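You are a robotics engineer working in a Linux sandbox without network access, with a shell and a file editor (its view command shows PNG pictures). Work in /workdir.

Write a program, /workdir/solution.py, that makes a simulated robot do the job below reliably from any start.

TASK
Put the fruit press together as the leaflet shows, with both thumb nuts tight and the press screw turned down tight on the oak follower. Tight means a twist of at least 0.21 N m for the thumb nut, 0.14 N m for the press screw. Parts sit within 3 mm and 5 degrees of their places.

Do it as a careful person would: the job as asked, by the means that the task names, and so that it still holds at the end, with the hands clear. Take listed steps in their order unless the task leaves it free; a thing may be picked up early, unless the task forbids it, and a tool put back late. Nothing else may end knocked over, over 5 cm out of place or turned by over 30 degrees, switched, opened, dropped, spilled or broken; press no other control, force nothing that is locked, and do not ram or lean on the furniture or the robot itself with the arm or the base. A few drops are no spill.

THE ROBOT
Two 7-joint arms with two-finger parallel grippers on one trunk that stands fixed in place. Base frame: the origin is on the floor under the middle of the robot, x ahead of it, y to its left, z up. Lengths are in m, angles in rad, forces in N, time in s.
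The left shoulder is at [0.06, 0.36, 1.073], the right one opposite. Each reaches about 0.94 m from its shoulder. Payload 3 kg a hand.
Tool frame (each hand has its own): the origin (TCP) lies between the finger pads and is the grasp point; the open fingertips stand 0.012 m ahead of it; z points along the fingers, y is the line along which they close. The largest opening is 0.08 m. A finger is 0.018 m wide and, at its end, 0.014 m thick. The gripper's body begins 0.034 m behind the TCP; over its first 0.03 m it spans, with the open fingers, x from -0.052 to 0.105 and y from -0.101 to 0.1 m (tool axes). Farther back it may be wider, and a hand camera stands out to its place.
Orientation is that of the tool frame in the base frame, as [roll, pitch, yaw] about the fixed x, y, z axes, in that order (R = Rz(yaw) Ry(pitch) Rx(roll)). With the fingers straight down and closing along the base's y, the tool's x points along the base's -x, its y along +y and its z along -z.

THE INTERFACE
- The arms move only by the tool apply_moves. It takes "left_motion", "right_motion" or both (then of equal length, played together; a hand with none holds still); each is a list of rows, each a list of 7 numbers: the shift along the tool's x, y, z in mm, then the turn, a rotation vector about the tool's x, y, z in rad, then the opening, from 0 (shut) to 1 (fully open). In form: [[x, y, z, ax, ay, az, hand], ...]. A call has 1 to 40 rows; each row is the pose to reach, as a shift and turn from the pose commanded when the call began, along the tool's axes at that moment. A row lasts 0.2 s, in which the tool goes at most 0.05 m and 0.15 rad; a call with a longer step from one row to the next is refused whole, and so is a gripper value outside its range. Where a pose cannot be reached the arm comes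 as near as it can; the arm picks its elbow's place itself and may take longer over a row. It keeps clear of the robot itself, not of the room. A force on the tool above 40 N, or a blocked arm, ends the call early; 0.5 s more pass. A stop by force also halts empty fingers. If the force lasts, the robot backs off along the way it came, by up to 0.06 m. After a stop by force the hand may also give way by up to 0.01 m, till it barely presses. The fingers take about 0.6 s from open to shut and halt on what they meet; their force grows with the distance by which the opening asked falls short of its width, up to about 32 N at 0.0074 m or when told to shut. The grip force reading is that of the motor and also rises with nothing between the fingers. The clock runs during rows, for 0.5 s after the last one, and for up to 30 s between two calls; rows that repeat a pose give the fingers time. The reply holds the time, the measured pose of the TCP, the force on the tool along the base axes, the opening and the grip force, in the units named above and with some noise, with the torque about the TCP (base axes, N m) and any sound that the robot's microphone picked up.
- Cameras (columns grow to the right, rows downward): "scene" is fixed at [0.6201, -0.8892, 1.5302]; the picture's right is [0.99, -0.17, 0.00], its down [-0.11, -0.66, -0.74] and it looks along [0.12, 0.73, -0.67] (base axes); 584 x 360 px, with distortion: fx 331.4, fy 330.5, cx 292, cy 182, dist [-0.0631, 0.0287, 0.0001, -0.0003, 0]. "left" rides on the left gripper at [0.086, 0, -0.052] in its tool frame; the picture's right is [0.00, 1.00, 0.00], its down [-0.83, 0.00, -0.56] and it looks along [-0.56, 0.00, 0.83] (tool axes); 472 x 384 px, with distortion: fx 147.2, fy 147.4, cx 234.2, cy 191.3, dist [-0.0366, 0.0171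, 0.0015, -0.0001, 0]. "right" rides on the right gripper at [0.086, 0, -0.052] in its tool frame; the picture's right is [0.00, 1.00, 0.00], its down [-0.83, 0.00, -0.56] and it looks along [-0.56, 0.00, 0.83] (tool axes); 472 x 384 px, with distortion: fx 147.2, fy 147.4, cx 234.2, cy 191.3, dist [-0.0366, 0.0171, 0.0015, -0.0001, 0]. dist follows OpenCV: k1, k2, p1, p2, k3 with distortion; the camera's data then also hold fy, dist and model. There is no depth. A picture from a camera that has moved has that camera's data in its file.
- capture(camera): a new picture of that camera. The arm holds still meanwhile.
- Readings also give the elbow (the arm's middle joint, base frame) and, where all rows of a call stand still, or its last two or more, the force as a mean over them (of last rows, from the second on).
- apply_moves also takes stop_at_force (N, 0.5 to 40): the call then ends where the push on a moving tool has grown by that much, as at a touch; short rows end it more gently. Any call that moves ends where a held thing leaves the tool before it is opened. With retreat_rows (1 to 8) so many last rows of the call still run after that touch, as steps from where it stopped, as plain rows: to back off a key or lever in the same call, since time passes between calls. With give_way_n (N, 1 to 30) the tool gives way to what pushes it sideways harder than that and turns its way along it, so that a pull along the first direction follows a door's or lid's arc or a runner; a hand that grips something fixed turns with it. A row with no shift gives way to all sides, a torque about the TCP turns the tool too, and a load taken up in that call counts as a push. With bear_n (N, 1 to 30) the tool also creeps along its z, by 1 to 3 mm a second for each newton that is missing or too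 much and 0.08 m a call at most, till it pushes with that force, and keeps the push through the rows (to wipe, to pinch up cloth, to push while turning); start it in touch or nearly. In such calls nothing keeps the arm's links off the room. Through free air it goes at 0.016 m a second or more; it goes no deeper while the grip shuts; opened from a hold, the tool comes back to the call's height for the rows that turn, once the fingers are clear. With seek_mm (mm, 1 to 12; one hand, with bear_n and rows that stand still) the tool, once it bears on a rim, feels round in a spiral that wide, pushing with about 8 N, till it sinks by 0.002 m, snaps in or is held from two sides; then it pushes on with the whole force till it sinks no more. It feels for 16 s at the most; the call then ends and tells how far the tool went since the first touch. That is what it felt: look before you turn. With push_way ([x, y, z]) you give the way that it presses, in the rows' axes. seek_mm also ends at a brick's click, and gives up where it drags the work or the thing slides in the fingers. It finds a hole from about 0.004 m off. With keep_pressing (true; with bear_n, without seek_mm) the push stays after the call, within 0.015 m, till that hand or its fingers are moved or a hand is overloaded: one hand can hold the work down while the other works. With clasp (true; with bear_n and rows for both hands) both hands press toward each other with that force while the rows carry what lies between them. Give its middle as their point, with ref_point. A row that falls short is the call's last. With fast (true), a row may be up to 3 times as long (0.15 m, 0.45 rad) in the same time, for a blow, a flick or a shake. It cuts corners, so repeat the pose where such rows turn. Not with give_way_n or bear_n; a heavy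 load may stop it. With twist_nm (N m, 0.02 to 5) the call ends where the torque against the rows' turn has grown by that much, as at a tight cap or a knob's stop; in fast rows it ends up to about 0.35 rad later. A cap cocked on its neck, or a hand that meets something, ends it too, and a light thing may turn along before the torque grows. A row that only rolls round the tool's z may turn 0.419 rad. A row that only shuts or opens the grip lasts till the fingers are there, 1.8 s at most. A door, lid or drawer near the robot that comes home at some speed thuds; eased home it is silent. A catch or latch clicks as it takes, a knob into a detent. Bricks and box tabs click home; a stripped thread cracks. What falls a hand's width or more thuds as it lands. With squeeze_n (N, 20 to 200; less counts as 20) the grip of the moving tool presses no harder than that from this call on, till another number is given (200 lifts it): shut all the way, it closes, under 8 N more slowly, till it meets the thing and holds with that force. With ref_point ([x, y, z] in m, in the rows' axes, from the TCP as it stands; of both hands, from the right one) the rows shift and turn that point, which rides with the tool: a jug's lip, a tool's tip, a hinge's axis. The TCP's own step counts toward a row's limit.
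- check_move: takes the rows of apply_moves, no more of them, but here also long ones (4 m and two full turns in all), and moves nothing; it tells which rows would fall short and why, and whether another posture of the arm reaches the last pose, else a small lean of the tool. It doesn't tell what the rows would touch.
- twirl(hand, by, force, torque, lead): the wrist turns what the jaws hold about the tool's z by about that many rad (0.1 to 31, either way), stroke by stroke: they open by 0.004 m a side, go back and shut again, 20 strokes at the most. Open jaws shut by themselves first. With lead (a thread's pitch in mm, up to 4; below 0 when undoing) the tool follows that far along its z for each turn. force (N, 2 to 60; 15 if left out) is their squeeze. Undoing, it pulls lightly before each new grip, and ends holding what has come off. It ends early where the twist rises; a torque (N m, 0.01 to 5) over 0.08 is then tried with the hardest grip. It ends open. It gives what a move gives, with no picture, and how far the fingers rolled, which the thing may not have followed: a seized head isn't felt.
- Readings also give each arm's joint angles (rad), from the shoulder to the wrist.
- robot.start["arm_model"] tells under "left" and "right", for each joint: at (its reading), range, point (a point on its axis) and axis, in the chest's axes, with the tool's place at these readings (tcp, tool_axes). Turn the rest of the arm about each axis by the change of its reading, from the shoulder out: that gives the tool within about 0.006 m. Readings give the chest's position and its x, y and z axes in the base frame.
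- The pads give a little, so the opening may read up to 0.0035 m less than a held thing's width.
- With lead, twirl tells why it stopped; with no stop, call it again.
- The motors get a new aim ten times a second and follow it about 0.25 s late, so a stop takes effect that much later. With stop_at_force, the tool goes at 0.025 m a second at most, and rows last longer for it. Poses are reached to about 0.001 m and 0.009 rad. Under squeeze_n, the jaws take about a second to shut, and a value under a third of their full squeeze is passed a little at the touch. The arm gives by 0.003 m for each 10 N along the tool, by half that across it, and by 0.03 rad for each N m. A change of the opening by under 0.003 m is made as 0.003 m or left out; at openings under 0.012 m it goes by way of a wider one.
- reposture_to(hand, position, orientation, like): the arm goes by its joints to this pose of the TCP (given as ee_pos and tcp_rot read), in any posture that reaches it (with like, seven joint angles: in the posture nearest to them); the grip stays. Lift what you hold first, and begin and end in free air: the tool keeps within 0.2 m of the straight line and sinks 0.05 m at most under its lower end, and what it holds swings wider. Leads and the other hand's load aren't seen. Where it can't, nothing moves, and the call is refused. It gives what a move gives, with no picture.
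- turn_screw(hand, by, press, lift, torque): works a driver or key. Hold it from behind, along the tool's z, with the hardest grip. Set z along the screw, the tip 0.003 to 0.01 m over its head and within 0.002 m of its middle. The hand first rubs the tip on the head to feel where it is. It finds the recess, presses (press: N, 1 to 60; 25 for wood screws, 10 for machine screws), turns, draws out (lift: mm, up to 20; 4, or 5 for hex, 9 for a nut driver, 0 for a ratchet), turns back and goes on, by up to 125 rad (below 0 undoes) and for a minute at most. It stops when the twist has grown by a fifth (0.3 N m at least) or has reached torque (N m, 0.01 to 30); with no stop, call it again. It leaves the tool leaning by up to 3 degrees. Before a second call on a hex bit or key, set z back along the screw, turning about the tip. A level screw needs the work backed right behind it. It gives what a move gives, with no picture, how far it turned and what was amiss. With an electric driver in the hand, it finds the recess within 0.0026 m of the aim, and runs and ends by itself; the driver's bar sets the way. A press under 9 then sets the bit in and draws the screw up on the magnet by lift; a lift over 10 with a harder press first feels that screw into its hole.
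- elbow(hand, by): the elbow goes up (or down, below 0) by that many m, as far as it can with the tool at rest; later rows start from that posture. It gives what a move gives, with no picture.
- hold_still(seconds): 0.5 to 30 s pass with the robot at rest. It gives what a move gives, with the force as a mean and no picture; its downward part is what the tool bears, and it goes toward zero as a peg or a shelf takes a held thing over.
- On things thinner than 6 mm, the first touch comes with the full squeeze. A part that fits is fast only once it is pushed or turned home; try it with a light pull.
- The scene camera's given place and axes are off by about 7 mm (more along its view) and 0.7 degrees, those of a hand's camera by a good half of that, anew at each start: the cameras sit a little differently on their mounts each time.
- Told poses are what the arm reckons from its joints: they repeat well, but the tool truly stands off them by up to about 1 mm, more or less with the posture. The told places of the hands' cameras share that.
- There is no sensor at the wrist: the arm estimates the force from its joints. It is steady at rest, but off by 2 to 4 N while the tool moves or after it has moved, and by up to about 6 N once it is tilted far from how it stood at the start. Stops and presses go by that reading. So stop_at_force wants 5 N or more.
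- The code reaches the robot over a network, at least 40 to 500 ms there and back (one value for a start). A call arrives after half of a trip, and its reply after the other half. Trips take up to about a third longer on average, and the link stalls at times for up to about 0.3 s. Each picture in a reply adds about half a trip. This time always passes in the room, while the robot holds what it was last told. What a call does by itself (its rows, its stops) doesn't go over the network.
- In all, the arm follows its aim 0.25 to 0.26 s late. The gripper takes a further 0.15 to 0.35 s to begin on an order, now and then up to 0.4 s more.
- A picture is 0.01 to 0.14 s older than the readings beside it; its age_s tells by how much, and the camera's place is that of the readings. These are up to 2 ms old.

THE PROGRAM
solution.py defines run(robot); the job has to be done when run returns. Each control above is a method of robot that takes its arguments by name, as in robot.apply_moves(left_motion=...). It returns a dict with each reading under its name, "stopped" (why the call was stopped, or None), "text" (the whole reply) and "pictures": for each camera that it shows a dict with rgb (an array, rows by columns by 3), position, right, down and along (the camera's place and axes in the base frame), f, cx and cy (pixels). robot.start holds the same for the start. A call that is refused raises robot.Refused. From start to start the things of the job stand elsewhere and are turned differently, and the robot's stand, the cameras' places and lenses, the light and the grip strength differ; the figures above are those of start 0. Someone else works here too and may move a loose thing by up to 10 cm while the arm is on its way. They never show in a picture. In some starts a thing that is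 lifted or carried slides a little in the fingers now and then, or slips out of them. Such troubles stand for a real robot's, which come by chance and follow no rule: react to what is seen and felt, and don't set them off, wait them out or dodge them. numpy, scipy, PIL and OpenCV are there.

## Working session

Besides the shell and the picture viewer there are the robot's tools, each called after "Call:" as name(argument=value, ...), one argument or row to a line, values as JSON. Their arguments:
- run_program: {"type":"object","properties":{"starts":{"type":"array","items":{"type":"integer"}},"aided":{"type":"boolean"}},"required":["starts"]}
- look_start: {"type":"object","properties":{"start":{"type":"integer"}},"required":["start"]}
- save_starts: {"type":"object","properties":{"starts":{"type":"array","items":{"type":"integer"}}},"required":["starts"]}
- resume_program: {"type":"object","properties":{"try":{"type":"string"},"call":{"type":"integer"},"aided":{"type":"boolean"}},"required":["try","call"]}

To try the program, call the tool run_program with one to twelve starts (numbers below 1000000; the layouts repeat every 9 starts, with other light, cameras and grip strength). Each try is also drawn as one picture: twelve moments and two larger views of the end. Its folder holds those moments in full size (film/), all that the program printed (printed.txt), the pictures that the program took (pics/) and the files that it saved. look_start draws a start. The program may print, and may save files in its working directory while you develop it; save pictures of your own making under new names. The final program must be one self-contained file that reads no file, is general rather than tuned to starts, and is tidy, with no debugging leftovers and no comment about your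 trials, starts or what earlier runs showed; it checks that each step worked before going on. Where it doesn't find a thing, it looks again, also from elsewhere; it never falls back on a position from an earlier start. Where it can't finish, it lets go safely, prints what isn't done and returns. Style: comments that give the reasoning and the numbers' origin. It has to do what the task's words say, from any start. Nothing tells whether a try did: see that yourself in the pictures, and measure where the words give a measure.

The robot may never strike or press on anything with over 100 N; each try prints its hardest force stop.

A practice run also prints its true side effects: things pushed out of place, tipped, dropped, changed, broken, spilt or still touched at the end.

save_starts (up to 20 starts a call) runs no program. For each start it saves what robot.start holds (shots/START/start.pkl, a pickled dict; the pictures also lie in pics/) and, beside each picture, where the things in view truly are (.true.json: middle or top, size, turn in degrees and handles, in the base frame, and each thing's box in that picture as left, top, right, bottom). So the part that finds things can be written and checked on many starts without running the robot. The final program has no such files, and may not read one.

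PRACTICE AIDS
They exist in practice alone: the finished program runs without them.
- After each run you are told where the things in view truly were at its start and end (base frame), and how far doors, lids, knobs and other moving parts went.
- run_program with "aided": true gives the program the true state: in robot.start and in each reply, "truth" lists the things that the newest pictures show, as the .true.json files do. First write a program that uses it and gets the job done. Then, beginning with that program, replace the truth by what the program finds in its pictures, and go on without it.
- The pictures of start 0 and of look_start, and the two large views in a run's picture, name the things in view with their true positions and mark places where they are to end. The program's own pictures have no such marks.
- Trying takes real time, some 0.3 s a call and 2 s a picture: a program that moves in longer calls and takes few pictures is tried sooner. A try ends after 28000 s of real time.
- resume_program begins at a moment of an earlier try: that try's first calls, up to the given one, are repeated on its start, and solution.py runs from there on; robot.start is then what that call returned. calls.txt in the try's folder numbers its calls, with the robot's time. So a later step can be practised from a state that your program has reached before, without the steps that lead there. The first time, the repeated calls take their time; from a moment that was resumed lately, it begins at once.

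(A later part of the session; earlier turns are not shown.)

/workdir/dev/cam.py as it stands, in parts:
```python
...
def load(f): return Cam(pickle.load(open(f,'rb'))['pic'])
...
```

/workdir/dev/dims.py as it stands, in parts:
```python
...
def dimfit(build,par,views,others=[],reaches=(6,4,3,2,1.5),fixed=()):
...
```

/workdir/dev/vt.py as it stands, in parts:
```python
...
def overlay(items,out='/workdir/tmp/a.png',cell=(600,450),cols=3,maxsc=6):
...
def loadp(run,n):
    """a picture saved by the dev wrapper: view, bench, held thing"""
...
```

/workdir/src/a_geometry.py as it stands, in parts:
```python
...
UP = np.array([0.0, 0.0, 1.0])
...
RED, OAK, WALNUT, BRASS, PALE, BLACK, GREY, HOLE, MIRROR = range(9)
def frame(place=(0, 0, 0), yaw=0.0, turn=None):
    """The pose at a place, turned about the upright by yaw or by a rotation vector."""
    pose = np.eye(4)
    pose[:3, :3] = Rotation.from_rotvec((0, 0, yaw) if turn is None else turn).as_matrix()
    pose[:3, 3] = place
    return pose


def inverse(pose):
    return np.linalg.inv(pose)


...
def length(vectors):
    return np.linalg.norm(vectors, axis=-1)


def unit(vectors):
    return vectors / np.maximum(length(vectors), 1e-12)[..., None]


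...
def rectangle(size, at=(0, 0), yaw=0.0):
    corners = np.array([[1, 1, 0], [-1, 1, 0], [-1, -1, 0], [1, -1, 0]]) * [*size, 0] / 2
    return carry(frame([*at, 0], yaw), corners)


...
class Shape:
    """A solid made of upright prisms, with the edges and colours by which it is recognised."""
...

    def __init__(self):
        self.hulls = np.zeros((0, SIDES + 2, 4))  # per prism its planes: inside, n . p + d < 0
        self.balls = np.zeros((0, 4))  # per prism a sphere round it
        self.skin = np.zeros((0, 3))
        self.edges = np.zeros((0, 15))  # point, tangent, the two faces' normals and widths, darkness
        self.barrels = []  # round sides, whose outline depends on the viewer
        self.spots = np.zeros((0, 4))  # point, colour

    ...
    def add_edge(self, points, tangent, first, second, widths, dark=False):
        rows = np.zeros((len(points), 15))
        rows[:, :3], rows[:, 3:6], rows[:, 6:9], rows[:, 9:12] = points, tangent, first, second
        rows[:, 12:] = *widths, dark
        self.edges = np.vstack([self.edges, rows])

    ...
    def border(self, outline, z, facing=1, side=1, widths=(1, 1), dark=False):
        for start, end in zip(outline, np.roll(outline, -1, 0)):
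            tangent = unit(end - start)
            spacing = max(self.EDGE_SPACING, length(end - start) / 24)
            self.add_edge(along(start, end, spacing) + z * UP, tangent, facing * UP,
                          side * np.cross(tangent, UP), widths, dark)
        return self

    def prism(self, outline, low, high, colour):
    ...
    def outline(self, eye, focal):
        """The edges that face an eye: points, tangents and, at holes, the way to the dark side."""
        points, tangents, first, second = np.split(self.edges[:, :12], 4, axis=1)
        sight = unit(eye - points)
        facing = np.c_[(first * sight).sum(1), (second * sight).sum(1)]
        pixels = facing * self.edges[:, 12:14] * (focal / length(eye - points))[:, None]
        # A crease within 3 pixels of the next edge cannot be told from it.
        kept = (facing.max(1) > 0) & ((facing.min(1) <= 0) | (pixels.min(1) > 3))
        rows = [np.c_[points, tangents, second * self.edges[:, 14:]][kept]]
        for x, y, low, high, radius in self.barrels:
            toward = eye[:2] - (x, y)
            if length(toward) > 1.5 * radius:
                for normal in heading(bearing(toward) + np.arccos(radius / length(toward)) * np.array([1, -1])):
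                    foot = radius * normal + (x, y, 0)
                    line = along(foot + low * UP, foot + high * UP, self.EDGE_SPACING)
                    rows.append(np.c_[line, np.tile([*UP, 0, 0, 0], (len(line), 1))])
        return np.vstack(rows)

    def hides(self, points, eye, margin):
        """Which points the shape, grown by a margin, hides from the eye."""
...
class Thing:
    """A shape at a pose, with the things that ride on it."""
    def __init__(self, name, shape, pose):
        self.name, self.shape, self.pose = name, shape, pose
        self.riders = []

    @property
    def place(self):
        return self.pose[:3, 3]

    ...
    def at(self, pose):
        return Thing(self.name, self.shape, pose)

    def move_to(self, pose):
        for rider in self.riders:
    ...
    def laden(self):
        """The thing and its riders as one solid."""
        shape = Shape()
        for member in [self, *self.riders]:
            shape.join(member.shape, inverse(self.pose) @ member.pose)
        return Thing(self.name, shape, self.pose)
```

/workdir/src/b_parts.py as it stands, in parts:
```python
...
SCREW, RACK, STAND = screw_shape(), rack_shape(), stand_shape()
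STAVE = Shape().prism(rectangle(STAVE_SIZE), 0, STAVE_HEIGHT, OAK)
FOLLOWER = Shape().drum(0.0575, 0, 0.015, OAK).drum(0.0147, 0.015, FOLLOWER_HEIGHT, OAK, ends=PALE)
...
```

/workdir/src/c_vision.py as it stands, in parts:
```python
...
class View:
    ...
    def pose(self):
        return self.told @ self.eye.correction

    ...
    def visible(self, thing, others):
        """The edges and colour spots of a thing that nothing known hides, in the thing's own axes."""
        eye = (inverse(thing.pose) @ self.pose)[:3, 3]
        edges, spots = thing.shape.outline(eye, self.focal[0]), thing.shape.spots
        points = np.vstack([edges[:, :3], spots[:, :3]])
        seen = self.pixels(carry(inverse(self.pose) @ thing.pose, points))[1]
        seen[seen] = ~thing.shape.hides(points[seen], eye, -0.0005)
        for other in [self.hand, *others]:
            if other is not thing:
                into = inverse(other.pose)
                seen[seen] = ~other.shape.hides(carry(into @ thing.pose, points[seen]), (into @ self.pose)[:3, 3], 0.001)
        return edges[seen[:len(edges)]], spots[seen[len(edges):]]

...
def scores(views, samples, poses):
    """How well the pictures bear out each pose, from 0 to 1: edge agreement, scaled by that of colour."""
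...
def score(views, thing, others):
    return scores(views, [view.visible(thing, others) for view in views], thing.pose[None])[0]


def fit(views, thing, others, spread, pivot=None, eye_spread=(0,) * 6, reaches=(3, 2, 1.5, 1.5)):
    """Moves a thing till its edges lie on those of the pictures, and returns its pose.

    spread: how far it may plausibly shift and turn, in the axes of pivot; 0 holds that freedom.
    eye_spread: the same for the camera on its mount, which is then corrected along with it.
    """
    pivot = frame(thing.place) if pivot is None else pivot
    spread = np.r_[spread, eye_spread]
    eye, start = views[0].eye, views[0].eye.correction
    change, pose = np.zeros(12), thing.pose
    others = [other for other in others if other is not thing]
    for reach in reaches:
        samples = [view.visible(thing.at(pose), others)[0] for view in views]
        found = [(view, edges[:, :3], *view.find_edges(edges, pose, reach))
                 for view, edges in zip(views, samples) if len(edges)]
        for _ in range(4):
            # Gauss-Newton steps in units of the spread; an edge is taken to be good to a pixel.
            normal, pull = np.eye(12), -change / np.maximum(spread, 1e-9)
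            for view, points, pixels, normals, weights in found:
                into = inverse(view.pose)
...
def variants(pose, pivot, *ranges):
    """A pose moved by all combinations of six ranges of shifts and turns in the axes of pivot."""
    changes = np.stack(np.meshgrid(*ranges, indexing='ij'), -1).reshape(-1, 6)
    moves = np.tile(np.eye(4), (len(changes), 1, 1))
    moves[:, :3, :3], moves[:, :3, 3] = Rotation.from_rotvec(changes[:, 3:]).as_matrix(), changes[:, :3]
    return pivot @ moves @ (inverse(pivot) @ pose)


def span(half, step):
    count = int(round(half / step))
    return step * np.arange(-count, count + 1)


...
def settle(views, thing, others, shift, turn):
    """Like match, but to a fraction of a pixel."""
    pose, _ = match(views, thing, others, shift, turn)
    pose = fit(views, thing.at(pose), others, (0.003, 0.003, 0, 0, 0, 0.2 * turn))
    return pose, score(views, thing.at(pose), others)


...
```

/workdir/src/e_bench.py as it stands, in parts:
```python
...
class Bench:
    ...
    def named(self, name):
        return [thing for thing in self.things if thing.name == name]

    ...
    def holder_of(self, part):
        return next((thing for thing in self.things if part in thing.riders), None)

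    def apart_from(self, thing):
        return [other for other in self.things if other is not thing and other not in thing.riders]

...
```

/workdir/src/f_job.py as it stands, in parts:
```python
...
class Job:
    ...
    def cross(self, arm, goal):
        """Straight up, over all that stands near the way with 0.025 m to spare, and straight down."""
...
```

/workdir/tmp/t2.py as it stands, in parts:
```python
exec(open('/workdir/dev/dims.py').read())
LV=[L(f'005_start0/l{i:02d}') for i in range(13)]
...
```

View /workdir/tmp/b.png

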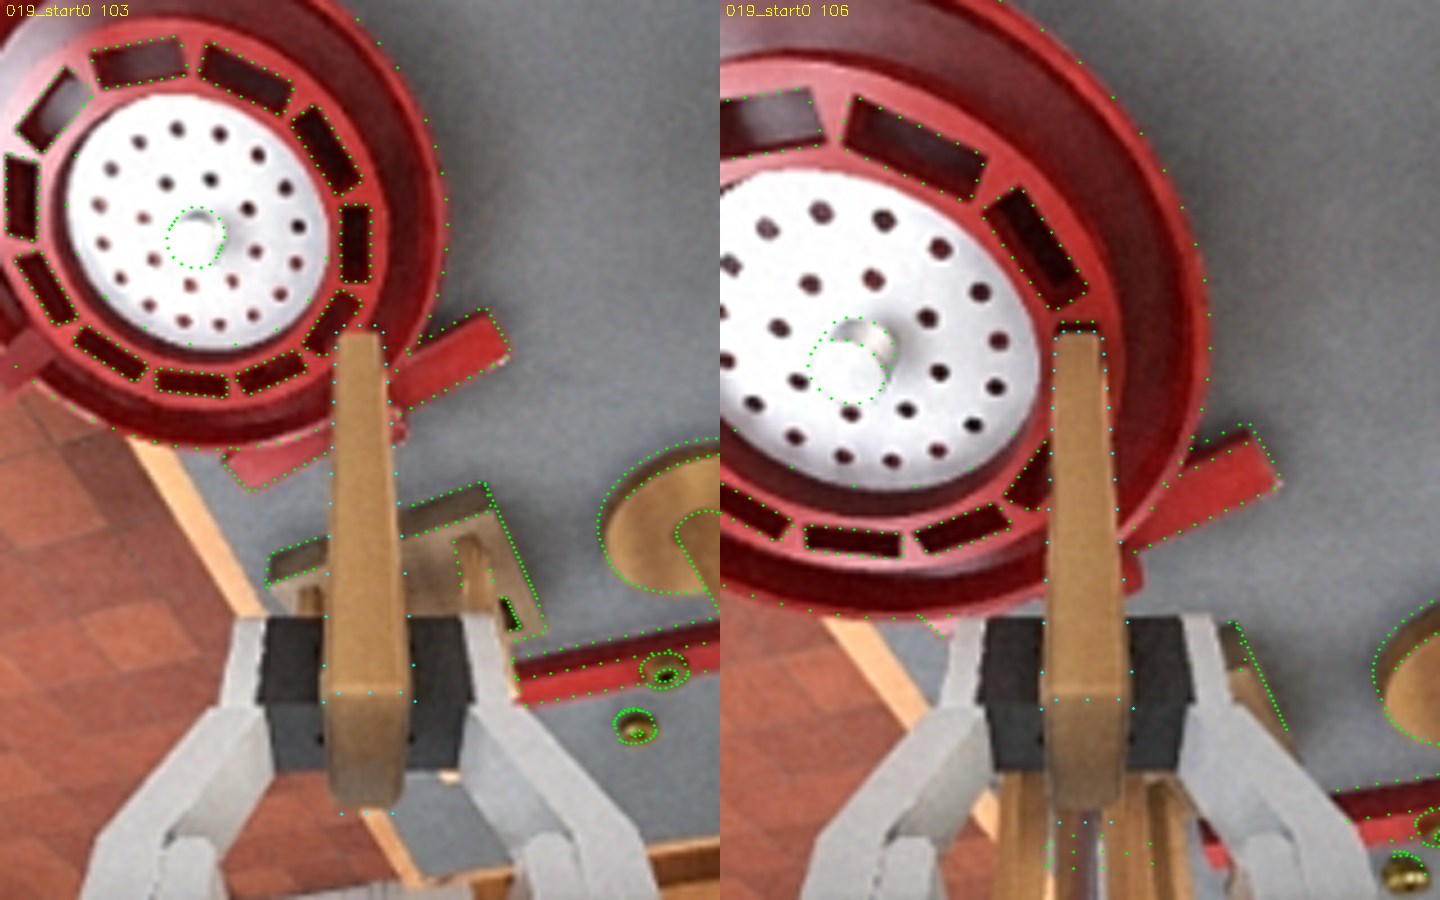

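View /workdir/tmp/a.png

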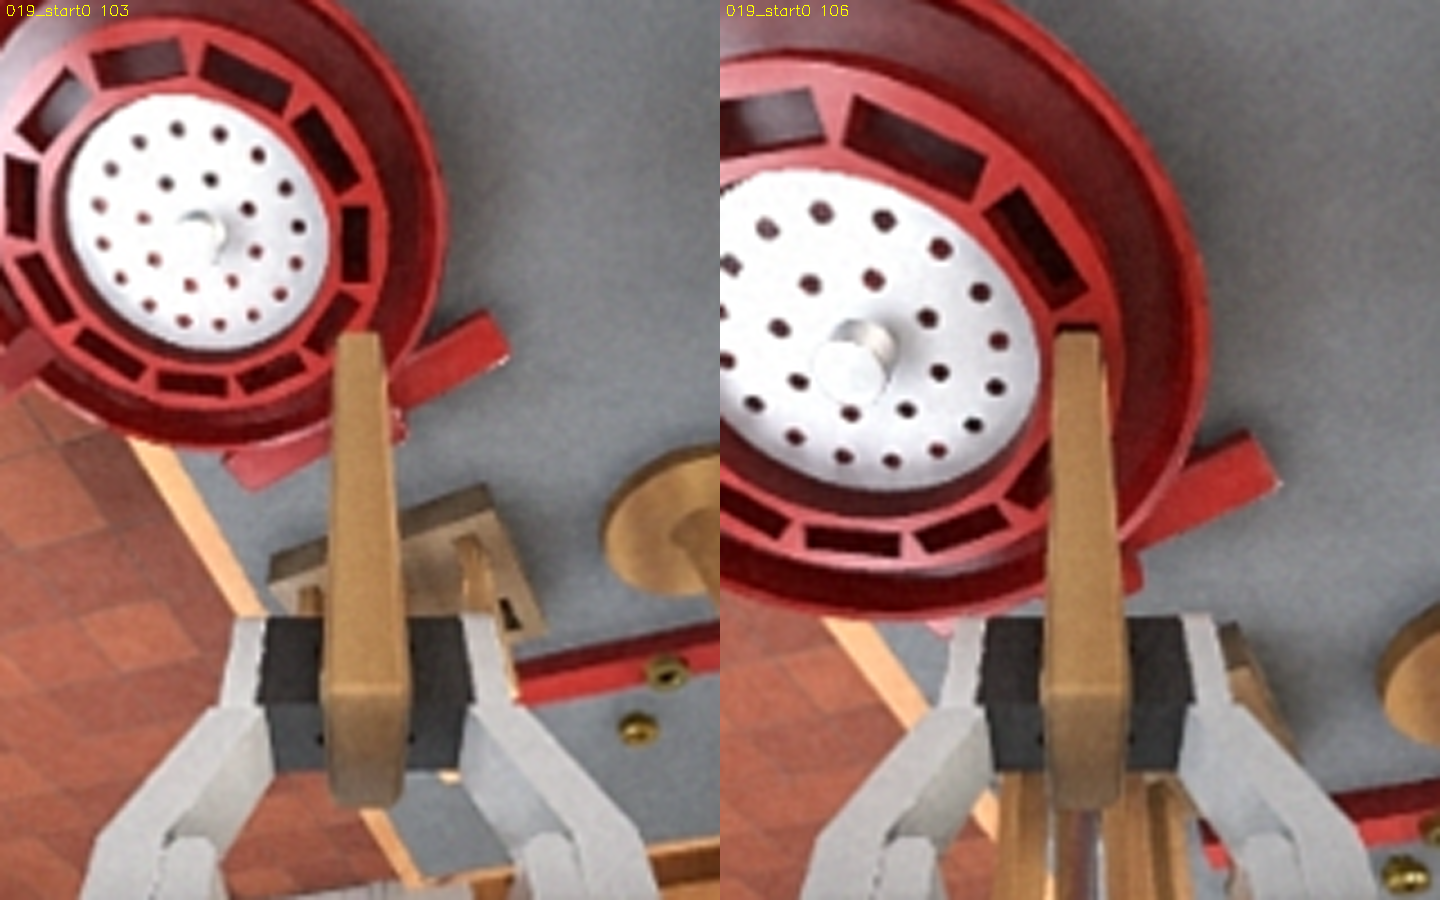

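```bash
cd /workdir; python3 - <<'E'
import json,glob
f=sorted(glob.glob('shots/0/**/*scene*.true.json',recursive=True))[0]
for t in json.load(open(f)) if isinstance(json.load(open(f)),list) else json.load(open(f))['things']: print(t)
E
cat dev/dims.py | head -70; cut -c1-150 runs/019_start0/log.txt | sed -n '/^\[98 /,/^\[110 /p'; cut -c1-150 runs/019_start5/log.txt | grep -E "felt|inhand stave|settle stave|inspect" | head -30
```

```text
{'name': 'press base', 'centre': [0.753, -0.043, 0.843], 'size': [0.29, 0.235, 0.206], 'yaw': -81.0, 'tilt': 0, 'foot_top_z': [0.74, 0.946], 'box': [256, 119, 332, 220]}
{'name': 'pierced drain disc', 'centre': [0.91, 0.425, 0.748], 'size': [0.109, 0.109, 0.017], 'yaw': -96.0, 'tilt': 0, 'foot_top_z': [0.74, 0.757], 'box': [295, 111, 319, 123]}
{'name': 'basket stave', 'centre': [0.627, 0.289, 0.8], 'size': [0.032, 0.012, 0.105], 'yaw': -99.0, 'tilt': 0, 'foot_top_z': [0.748, 0.853], 'box': [244, 114, 249, 137]}
{'name': 'basket stave', 'centre': [0.616, 0.228, 0.8], 'size': [0.032, 0.012, 0.105], 'yaw': -99.0, 'tilt': 0, 'foot_top_z': [0.748, 0.853], 'box': [242, 122, 248, 145]}
{'name': 'basket stave', 'centre': [0.678, 0.281, 0.8], 'size': [0.032, 0.012, 0.105], 'yaw': -99.0, 'tilt': 0, 'foot_top_z': [0.748, 0.853], 'box': [257, 114, 262, 137]}
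{'name': 'basket stave', 'centre': [0.668, 0.22, 0.8], 'size': [0.032, 0.012, 0.105], 'yaw': -99.0, 'tilt': 0, 'foot_top_z': [0.748, 0.853], 'box': [256, 122, 261, 145]}
{'name': 'basket stave', 'centre': [0.729, 0.272, 0.8], 'size': [0.032, 0.012, 0.105], 'yaw': -99.0, 'tilt': 0, 'foot_top_z': [0.748, 0.853], 'box': [270, 114, 274, 136]}
{'name': 'basket stave', 'centre': [0.719, 0.211, 0.8], 'size': [0.032, 0.012, 0.105], 'yaw': -99.0, 'tilt': 0, 'foot_top_z': [0.748, 0.853], 'box': [269, 122, 273, 145]}
{'name': 'basket stave', 'centre': [0.631, -0.271, 0.8], 'size': [0.032, 0.012, 0.105], 'yaw': -84.0, 'tilt': 0, 'foot_top_z': [0.748, 0.853], 'box': [257, 215, 263, 244]}
{'name': 'basket stave', 'centre': [0.638, -0.333, 0.8], 'size': [0.032, 0.012, 0.105], 'yaw': -84.0, 'tilt': 0, 'foot_top_z': [0.748, 0.853], 'box': [261, 232, 269, 261]}
{'name': 'basket stave', 'centre': [0.683, -0.266, 0.8], 'size': [0.032, 0.012, 0.105], 'yaw': -84.0, 'tilt': 0, 'foot_top_z': [0.748, 0.853], 'box': [274, 211, 281, 240]}
{'name': 'basket stave', 'centre': [0.689, -0.327, 0.8], 'size': [0.032, 0.012, 0.105], 'yaw': -84.0, 'tilt': 0, 'foot_top_z': [0.748, 0.853], 'box': [279, 227, 287, 257]}
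{'name': 'basket stave', 'centre': [0.734, -0.26, 0.8], 'size': [0.032, 0.012, 0.105], 'yaw': -84.0, 'tilt': 0, 'foot_top_z': [0.748, 0.853], 'box': [292, 208, 299, 236]}
{'name': 'black hoop', 'centre': [0.88, 0.216, 0.75], 'size': [0.157, 0.155, 0.021], 'yaw': -91.0, 'tilt': 0, 'foot_top_z': [0.74, 0.761], 'box': [291, 129, 329, 155]}
{'name': 'oak follower', 'centre': [0.87, -0.297, 0.799], 'size': [0.116, 0.116, 0.118], 'yaw': -83.0, 'tilt': 0, 'foot_top_z': [0.74, 0.858], 'box': [322, 211, 362, 256]}
{'name': 'red crossbar', 'centre': [0.838, -0.424, 0.753], 'size': [0.286, 0.034, 0.026], 'yaw': 0.0, 'tilt': 0, 'foot_top_z': [0.74, 0.766], 'box': [290, 262, 396, 292]}
exec(open('/workdir/dev/vt.py').read())
from scipy.optimize import least_squares
eL=caleye([-0.001,-0.0023,-0.0102,-0.0055,-0.0056,-0.007]); eR=caleye([0.0001,0.0035,-0.004,0.0065,0.0007,0.007])
L=lambda f,o=0.08: loadv(f'/workdir/runs/{f}.pkl',eL,o); R=lambda f,o=0.08: loadv(f'/workdir/runs/{f}.pkl',eR,o)
L('011_start9/ls0'); R('011_start9/rs0')
def dimfit(build,par,views,others=[],reaches=(6,4,3,2,1.5),fixed=()):
    # build(par) -> list of things ; nearest-sample association by finite differences of edge position
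    par=dict(par); keys=[k for k in par if k not in fixed]
    from scipy.spatial import cKDTree
    for reach in reaches:
      for it in range(2):
        ts=build(par); J=[];r=[];W=[]
        alt=[build({**par,k:par[k]+(2e-3 if k.startswith('a') else 1e-4)}) for k in keys]
        for v in views:
            for i,t in enumerate(ts):
                e,_=v.visible(t,others+ts)
                if not len(e): continue
                m,n,w=v.find_edges(e,t.pose,reach); P=carry(t.pose,e[:,:3]); u=v.pixels(carry(inverse(v.pose),P))[0]; miss=((u-m)*n).sum(1)
                cols=[]
                for k,a in zip(keys,alt):
                    e2=a[i].shape.outline((inverse(a[i].pose)@v.pose)[:3,3],v.focal[0]); P2=carry(a[i].pose,e2[:,:3])
                    d,j=cKDTree(P2).query(P); u2=v.pixels(carry(inverse(v.pose),P2[j]))[0]
                    cols.append(np.where(d<6e-4,((u2-u)*n).sum(1),0)/(2e-3 if k.startswith('a') else 1e-4))
                J.append(np.array(cols).T); r.append(miss); W.append(w/(1+(miss/(0.3*reach))**2))
        J=np.vstack(J);r=np.concatenate(r);W=np.concatenate(W)
        Hs=J.T@(J*W[:,None])+np.diag([1/0.1**2 if k.startswith('a') else 1/0.002**2 for k in keys])
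        d=-np.linalg.solve(Hs,J.T@(r*W))
        for k,x in zip(keys,d): par[k]+=x
    sd=np.sqrt(np.diag(np.linalg.inv(Hs)))
    print(' '.join(f'{k}={par[k]:.4f}({s*1000:.1f})' for k,s in zip(keys,sd)),'mad',np.median(abs(r)).round(2),len(r))
    return par
[98 267] look l drift [ 0.8 -0.1  0.9  1.5  0.2  4. ]
[98 267] settle stave [-0.5  1.5  0. ] [0. 0. 7.] 0.44
[99 268]    apply l 2  [0.6261, 0.2912, 0.8705] [0.1, 1.6, 1.4] 0.0244 0.0  
[100 270]    apply l 6 F [0.6261, 0.2918, 0.8451] [0.5, 0.4, 2.8] 0.0244 0.0  
[101 271]    apply l 1  [0.6259, 0.2907, 0.8451] [0.1, 1.8, 2.5] 0.0119 31.8  
[101 271] lower stave [ 0.0554 -0.0356  0.03  ] [ 0.73  -0.049  0.867 -1.887  0.     0.   ]
[102 276]    apply l 21  [0.73, -0.0493, 0.9893] [-0.1, 2.5, 0.7] 0.0119 31.8  
[103 276] look l drift [-0.1 -0.6 -0.5 -1.6  1.5  2.7]
[103 276] settle base [-0.3  0.1  0. ] [ 0.  0. 12.] 0.44
[103 276] inhand stave [-0.1 -1.6  0.3] [-12.  -1.   0.]
[104 278]    apply l 2  [0.7303, -0.0468, 0.9782] [1.8, 1.3, 0.2] 0.0119 32.2  
[105 283]    apply l 23 F [0.7307, -0.0471, 0.8918] [-0.3, 1.0, 1.6] 0.0119 32.0  
[105 283] felt stave False [ 0.2  0.5 25.3] [ 0. -0. -5.]
[106 283] look l drift [ 0.1 -0.3  0.3 -6.9  1.8  2.9]
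[106 283] settle base [ 0.1 -0.2  0. ] [ 0.  0. -0.] 0.46
[106 283] inhand stave [ 0.  -2.9 -5.1] [31.  0. -0.]
[107 284]    apply l 2  [0.7326, -0.0412, 0.8915] [-0.6, 1.3, 1.2] 0.0119 32.1  
[108 286]    apply l 11 F [0.7329, -0.0413, 0.8852] [1.3, 1.2, 2.3] 0.0119 32.0 stopped in row 7 (left hand): the force on the tool changed  
[108 286] felt stave True [ 0.5  1.3 13.7] [ 5. -2.  5.]
[109 287]    apply l 2  [0.7323, -0.0414, 0.8955] [0.4, 1.8, -0.4] 0.0119 31.5  
[110 287] look l drift [ 0.1  0.2 -0.5 -2.3  5.2  7.2]
[47 132] felt drain disc True [-1.1  0.5 10.4] [-4.  2.  7.]
[51 139] felt drain disc True [-0.8 -0.6  2.9] [ 2.  3. -2.]
[54 142] inspect drain disc [-1.5  0.1 -0.1] [-0.  0. -0.]
[56 149] settle stave [ 0. -0.  0.] [ 0.  0. -0.] 0.00
[60 159] settle stave [0. 0. 0.] [0. 0. 0.] 0.00
[64 170] settle stave [0.2 1.4 0. ] [ 0.  0. -6.] 0.50
[69 179] inhand stave [-0.1 -3.3 -1.9] [6. 0. 0.]
[71 186] felt stave False [ 0.  -0.6 24.9] [-1.  2. -3.]
[72 186] inhand stave [-0.1  0.3 -0. ] [1. 0. 0.]
[74 190] felt stave True [ 0.5 -0.9 15.5] [-6. -1.  4.]
[76 191] inhand stave [-0.  -0.2  0.1] [-2.  0. -0.]
[78 196] felt stave False [ 0.1 -2.1 -1. ] [-7. -3. -2.]
[81 199] inspect stave [-0.8  1.  -0.4] [ 2.  6. -2.]
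[83 205] settle stave [0.1 1.5 0. ] [0. 0. 9.] 0.37
[88 215] inhand stave [-0.1  5.7 13. ] [152.   0.   0.]
[90 222] felt stave False [-0.3 -1.  28.4] [-0.  4.  1.]
[91 222] inhand stave [-0.1  0.  -0. ] [0. 0. 0.]
[93 224] felt stave True [-0.2 -0.2 28.2] [-1. -1.  0.]
[95 225] inhand stave [ 0. -0.  0.] [-0. -0. -0.]
[97 228] felt stave True [-0.9  0.3 28.2] [4. 6. 1.]
[99 229] inhand stave [0.2 0.7 3.7] [-64.  -1.  -0.]
[101 232] felt stave True [ 1.8 -0.9 34.8] [-0. -4.  0.]
[103 233] inhand stave [-0. -0.  0.] [-0. -0.  0.]
[105 236] felt stave True [-0.3 -0.2 32.7] [-6.  3. -0.]
[107 237] inhand stave [-0.1 -0.   0. ] [-0. -0.  0.]
[109 240] felt stave True [-0.4  0.4 32.7] [-0. -4.  1.]
[111 241] inhand stave [-0.2  0.1 -0. ] [1. 1. 0.]
[113 244] felt stave True [-0.7  1.5 32.6] [7. 2. 0.]
[115 245] inhand stave [-0.  0.  0.] [0. 0. 0.]
[117 248] felt stave True [-1.2 -0.9 32.7] [-4.  4.  0.]
```

```bash
cd /workdir; cut -c1-150 runs/019_start5/log.txt | sed -n '/^\[83 /,/^\[95 /p';  python3 dev/v.py -o -s 3 -z 155,80,315,300 -c 3 019_start5 69 88 91
```

```text
[83 205] look l drift [ 0.6 -0.9  0.2 -2.4  3.6  0.4]
[83 205] settle stave [0.1 1.5 0. ] [0. 0. 9.] 0.37
[84 206]    apply l 2  [0.6831, 0.2152, 0.8701] [0.5, 0.6, 1.8] 0.0239 0.2  
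[85 208]    apply l 6 F [0.6833, 0.2151, 0.8443] [0.3, 1.0, -0.1] 0.0239 0.2  
[86 210]    apply l 1  [0.6831, 0.2143, 0.844] [0.6, 1.1, -0.7] 0.012 43.7  
[86 210] lower stave [-0.0431 -0.0497  0.03  ] [ 0.626 -0.105  0.866 -1.011  0.     0.   ]
[87 215]    apply l 21  [0.6253, -0.1053, 0.9892] [2.2, 1.7, -0.4] 0.012 44.1  
[88 215] look l drift [-0.5 -0.1 -0.1 -4.8  4.6 -0.7]
[88 215] settle base [0.4 0.2 0. ] [ 0.  0. -0.] 0.45
[88 215] inhand stave [-0.1  5.7 13. ] [152.   0.   0.]
[89 216]    apply l 3  [0.6225, -0.0993, 0.9644] [0.1, 1.1, 1.1] 0.012 44.2  
[90 222]    apply l 23 F [0.6231, -0.1, 0.8816] [-1.4, 1.7, 6.6] 0.012 44.1  
[90 222] felt stave False [-0.3 -1.  28.4] [-0.  4.  1.]
[91 222] look l drift [-0.  -1.   3.8 -3.8  1.6 -2.6]
[91 222] settle base [-0.5 -0.   0. ] [ 0.  0. -0.] 0.40
[91 222] inhand stave [-0.1  0.  -0. ] [0. 0. 0.]
[92 223]    apply l 2  [0.6227, -0.0996, 0.8815] [0.6, 1.1, 5.8] 0.012 44.0  
[92 223] adopt [ 0.5 -1.5  3.7 -3.7  2.4 -7.7]
[93 224]    apply l 16 F [0.622, -0.0993, 0.8814] [0.7, 1.5, 2.2] 0.012 44.1 stopped in row 3 (left hand): the force on the tool changed  
[93 224] felt stave True [-0.2 -0.2 28.2] [-1. -1.  0.]
[94 225]    apply l 2  [0.6229, -0.0989, 0.8873] [0.7, 1.3, -0.8] 0.012 43.8  
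[95 225] look l drift [ 0.2  0.7 -0.1 -3.1  5.6  2.6]
```

View /workdir/tmp/a.png

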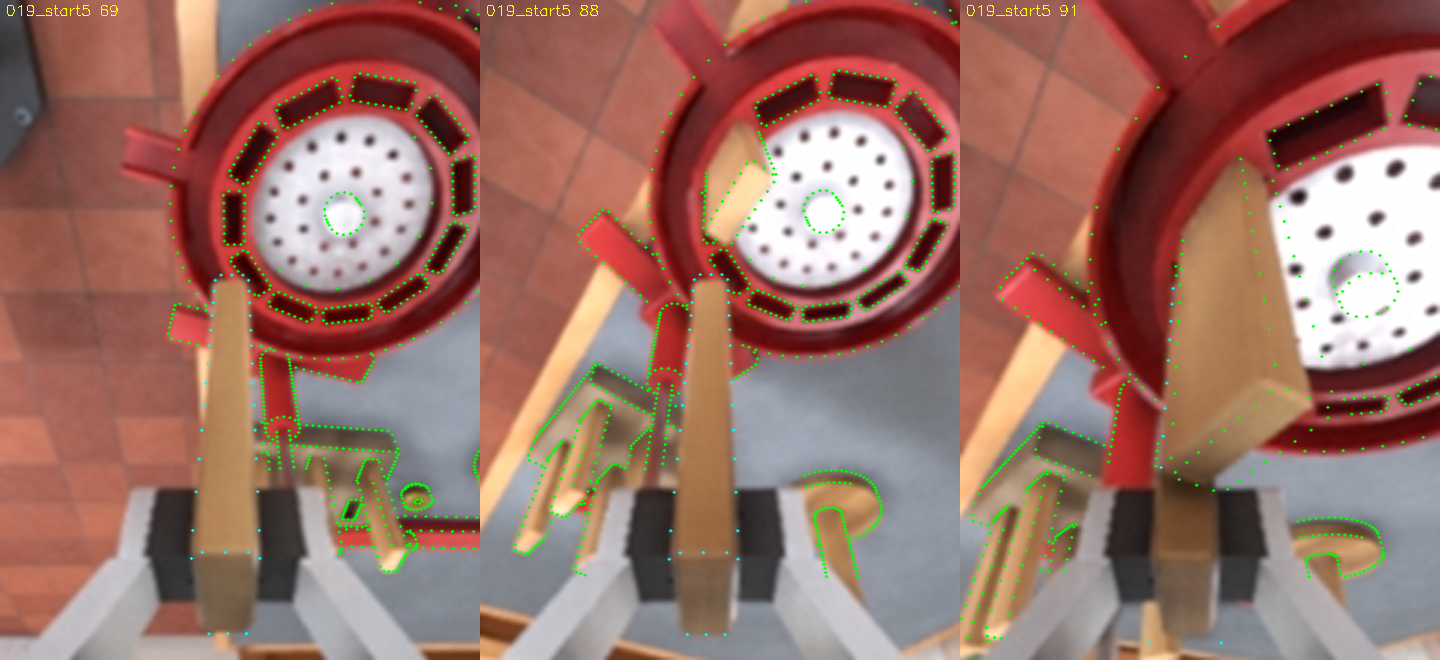

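```bash
cd /workdir; cat > dev/ed.py <<'E'
def sub(f,*pairs):
    p='/workdir/src/'+f if '/' not in f else f; s=open(p).read()
    for a,b in zip(pairs[::2],pairs[1::2]):
        assert s.count(a)==1,(s.count(a),a)
        s=s.replace(a,b)
    open(p,'w').write(s)
E
python3 - <<'E'
import sys; sys.path.insert(0,'dev')
from ed import sub
sub('a_geometry.py',
'''    def __init__(self):
        self.hulls''','''    def __init__(self, bevel=0.0):
        self.bevel = bevel  # the radius to which its outer edges are rounded
        self.hulls''',
'''np.zeros((0, 15))  # point, tangent, the two faces' normals and widths, darkness''','''np.zeros((0, 16))  # point, tangent, the two faces' normals and widths, darkness, bevel''',
'''rows = np.zeros((len(points), 15))''','''rows = np.zeros((len(points), 16))''',
'''rows[:, 12:] = *widths, dark''','''rows[:, 12:] = *widths, dark, 0 if dark else self.bevel''',
'''        rows = [np.c_[points, tangents, second * self.edges[:, 14:]][kept]]
''','''        # A rounded edge shows at the middle of its rounding, or where the line of sight grazes it.
        outward, grazed = first + second, np.cross(tangents, sight)
        grazed *= np.sign((grazed * outward).sum(1))[:, None]
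        shown = unit(np.where(facing.min(1)[:, None] > 0, outward, grazed))
        points = points + self.edges[:, 15:] * (shown - outward / (1 + (first * second).sum(1))[:, None])
        rows = [np.c_[points, tangents, second * self.edges[:, 14:15]][kept]]
''',
'''            spacing = max(self.EDGE_SPACING, length(end - start) / 24)
''','''            spacing = np.clip(self.EDGE_SPACING, *(length(end - start) / np.array([24, 6.1])))
''',
'''        self.riders = []

''','''        self.riders = []
        self.original = self  # a thing that is tried at other poses must not hide itself

''',
'''        return Thing(self.name, self.shape, pose)

    def move_to''','''        twin = Thing(self.name, self.shape, pose)
        twin.original = self.original
        return twin

    def move_to''')
sub('c_vision.py','if other is not thing:\n                into','if other.original is not thing.original:\n                into',
'''    others = [other for other in others if other is not thing]
    for reach''','''    for reach''',
'seen[seen] = ~thing.shape.hides(points[seen], eye, -0.0005)','seen[seen] = ~thing.shape.hides(points[seen], eye, -0.001)')
E
cat > dev/dims2.py <<'E'
s=open('/workdir/dev/dims.py').read(); exec(open('/workdir/dev/vt.py').read()); exec(s[s.index('def dimfit'):])
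E
cat > tmp/x.py <<'E'
exec(open('/workdir/dev/dims2.py').read())
for run,n in [('019_start0',103),('019_start0',106),('019_start0',174),('019_start5',69),('019_start5',72),('019_start5',88)]:
    v,b,h=loadp(run,n)
    if n in (106,72): h.pose=v.hand.pose@L0
    L0=inverse(v.hand.pose)@h.pose
    build=lambda p:[Thing('s',Shape(p['r']).prism(rectangle((p['t'],p['w'])),0,p['h'],OAK),h.pose@frame((p['x'],p['y'],p['z'])))]
    par=dict(r=0.0015,t=0.012,w=0.032,h=0.105,x=0,y=0,z=0)
    dimfit(build,par,[v],b.things,fixed=('w','h'),reaches=(3,2,1.5,1.5))
E
python3 tmp/x.py
```

```text
r=0.0034(1.4) t=0.0123(0.4) x=-0.0003(0.2) y=-0.0007(1.1) z=0.0002(0.9) mad 0.16 45
r=0.0033(1.4) t=0.0124(0.4) x=-0.0003(0.2) y=-0.0010(1.1) z=-0.0006(0.9) mad 0.16 45
r=0.0028(1.4) t=0.0123(0.4) x=0.0001(0.2) y=-0.0022(1.1) z=-0.0007(0.9) mad 0.2 46
r=0.0023(1.5) t=0.0124(0.4) x=-0.0002(0.2) y=-0.0012(1.1) z=-0.0000(0.8) mad 0.23 46
r=0.0035(1.5) t=0.0126(0.4) x=-0.0003(0.2) y=-0.0005(1.1) z=0.0004(0.9) mad 0.19 39
r=0.0035(1.5) t=0.0125(0.4) x=-0.0002(0.2) y=-0.0005(1.1) z=0.0010(0.8) mad 0.22 45
```

```bash
cd /workdir; cat > tmp/x.py <<'E'
exec(open('/workdir/dev/dims2.py').read())
def sh(p):
    s=Shape(1).prism(rectangle((p['t'],p['w'])),0,p['h'],OAK); s.edges[:,15]=np.where(abs(s.edges[:,5])>.5,p['rv'],p['rh']); return s
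items=[]
for run,ns in [('019_start0',[94,96,98]),('019_start5',[56,58,64])]:
    vs=[loadp(run,n)[0] for n in ns]; v,b,h=loadp(run,ns[0])
    st=[t for t in b.named('stave') if t.place[1]>0]
    build=lambda p:[Thing('s',sh(p),t.pose@frame((p[f'x{i}'],p[f'y{i}'],0))) for i,t in enumerate(st)]
    par=dict(rv=0.0015,rh=0.0015,t=0.012,w=0.032,h=0.105); par.update({f'{a}{i}':0 for i in range(6) for a in 'xy'})
    p=dimfit(build,par,vs,[t for t in b.things if t not in st],reaches=(3,2,1.5,1.5))
    items.append((vs[0],build(p),build(p)+[t for t in b.things if t not in st]))
overlay(items,cell=(800,700),cols=2,maxsc=8)
for run,n in [('019_start0',103),('019_start0',174),('019_start5',69),('019_start5',88)]:
    v,b,h=loadp(run,n)
    build=lambda p:[Thing('s',sh(p),h.pose@frame((p['x'],p['y'],p['z'])))]
    par=dict(rv=0.0015,rh=0.001,t=0.012,w=0.032,h=0.105,x=0,y=0,z=0)
    dimfit(build,par,[v],b.things,fixed=('w','h','t'),reaches=(3,2,1.5,1.5))
E
python3 tmp/x.py
```

```text
rv=0.0024(0.5) rh=0.0015(0.6) t=0.0115(0.3) w=0.0319(0.3) h=0.1041(0.2) x0=-0.0005(0.2) y0=-0.0000(0.3) x1=-0.0002(0.2) y1=0.0001(0.3) x2=-0.0004(0.2) y2=-0.0005(0.4) x3=-0.0004(0.2) y3=-0.0001(0.3) x4=-0.0001(0.3) y4=-0.0008(0.3) x5=-0.0001(0.3) y5=-0.0001(0.2) mad 0.21 831
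rv=0.0041(0.6) rh=0.0029(0.5) t=0.0123(0.2) w=0.0332(0.4) h=0.1053(0.2) x0=-0.0005(0.2) y0=-0.0002(0.3) x1=-0.0003(0.2) y1=-0.0002(0.2) x2=-0.0006(0.2) y2=-0.0002(0.4) x3=-0.0005(0.2) y3=-0.0000(0.2) x4=-0.0005(0.2) y4=-0.0004(0.3) x5=-0.0003(0.1) y5=0.0001(0.3) mad 0.24 719
rv=0.0012(1.6) rh=0.0032(1.3) x=-0.0003(0.2) y=-0.0008(1.1) z=0.0001(0.9) mad 0.2 45
rv=-0.0004(1.6) rh=0.0030(1.3) x=0.0000(0.2) y=-0.0019(1.1) z=-0.0005(0.9) mad 0.18 46
rv=-0.0001(1.6) rh=0.0019(1.4) x=-0.0002(0.2) y=-0.0014(1.0) z=-0.0002(0.8) mad 0.24 46
rv=0.0001(1.6) rh=0.0033(1.4) x=-0.0000(0.2) y=-0.0006(1.0) z=0.0009(0.8) mad 0.23 46
```

View /workdir/tmp/a.png

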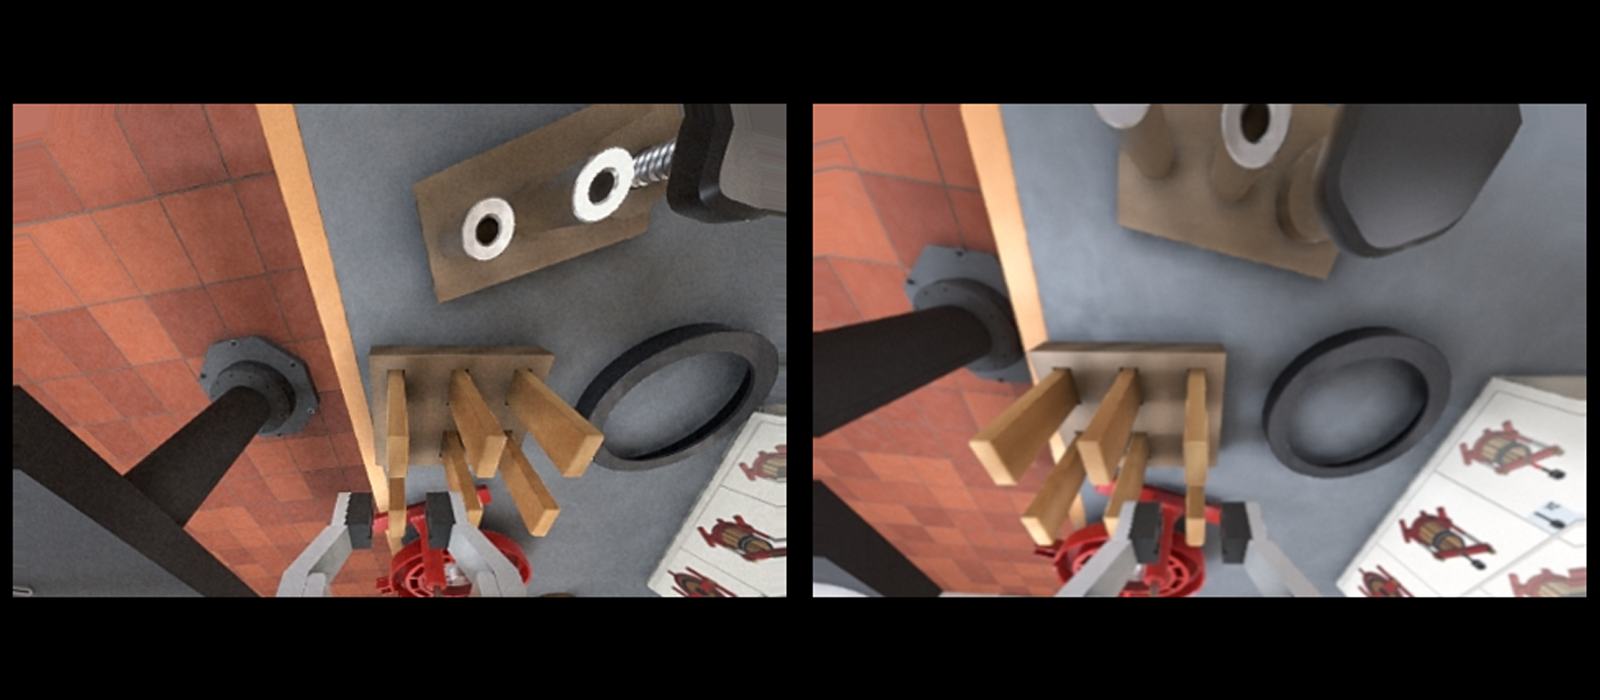

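```bash
cd /workdir; python3 - <<'E'
import sys; sys.path.insert(0,'dev')
from ed import sub
sub('b_parts.py','STAVE = Shape().prism','STAVE = Shape(bevel=0.0024).prism')
E
cat > tmp/x.py <<'E'
exec(open('/workdir/dev/vt.py').read())
def d6(A,B):
    M=inverse(A)@B; return f'{(M[:3,3]*1e3).round(1)} {(Rotation.from_matrix(M[:3,:3]).as_rotvec()*1e3).round()}'
for run,n in [('019_start0',94),('019_start0',98),('019_start0',169),('019_start5',56),('019_start5',64),('019_start5',83)]:
    v,b,h=loadp(run,n); p=min(b.named('stave'),key=lambda t:length(t.place-v.hand.place))
    P,m=settle([v],p,b.things,0.008,0.55); r=b.holder_of(p); Q,m2=settle([v],r.laden(),b.apart_from(r),0.008,0.1)
    print(n,d6(p.pose,P),round(m,2),'| by rack',d6(p.pose,Q@inverse(r.pose)@p.pose),round(m2,2))
for run,n in [('019_start0',103),('019_start0',174),('019_start5',69),('019_start5',88),('019_start0',87)]:
    v,b,held=loadp(run,n); views=[v]
    pads = v.hand.pose @ frame(0.006 * UP)
    poses = variants(held.pose, pads, span(0.008, 0.001), [0], span(0.014, 0.001), [0], span(0.2, 0.0125), [0])
    slid = poses[scores(views, [views[0].visible(held, b.things)], poses).argmax()]
    poses = [fit(views, held.at(pose), b.things, (0.0007, 0.0003, 0.0005, 0.004, 0.015, 0.003), pads) for pose in (held.pose, slid)]
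    marks = [score(views, held.at(pose), b.things) for pose in poses]
    print(n,[d6(held.pose,p) for p in poses],np.round(marks,2))
E
python3 tmp/x.py
```

```text
94 [-0.3  1.2  0. ] [ 0.  0. 22.] 0.53 | by rack [-0.6  0.7  0. ] [ 0.  0. -2.] 0.51
98 [-0.1  1.5  0. ] [ 0.  0. 13.] 0.54 | by rack [-0.3  0.8  0. ] [ 0.  0. -2.] 0.5
169 [-0.6  1.4  0. ] [  0.   0. -15.] 0.45 | by rack [-0.3  0.6  0. ] [0. 0. 3.] 0.55
56 [-0.3  0.8  0. ] [0. 0. 1.] 0.57 | by rack [-0.4 -0.1  0. ] [ 0.  0. -1.] 0.56
64 [0.1 1.2 0. ] [  0.   0. -10.] 0.6 | by rack [ 0.1  0.5 -0. ] [ 0.  0. -2.] 0.54
83 [-0.   1.4  0. ] [  0.   0. -12.] 0.5 | by rack [ 0.   0.6 -0. ] [ 0.  0. -2.] 0.6
103 ['[-0.2 -0.7  0.1] [-3. -0.  0.]', '[-0.1 -2.3 -2.1] [15.  0.  0.]'] [0.52 0.53]
174 ['[ 0.1 -1.2  0.1] [-8. -1. -0.]', '[ 0.1 -3.  -1.9] [ 9. -0. -0.]'] [0.41 0.46]
69 ['[-0.1 -0.7  0.4] [-2.  0.  0.]', '[-0.1  7.  13.7] [132.   1.   0.]'] [0.49 0.49]
88 ['[-0.1 -0.7  0.5] [-1.  1.  0.]', '[-0.1  6.9 13. ] [154.   0.   0.]'] [0.46 0.51]
87 ['[ 0.9  0.3 -0.7] [ 1. -4.  0.]', '[ 1.   0.4 -1.7] [2. 3. 0.]'] [0.72 0.76]
```

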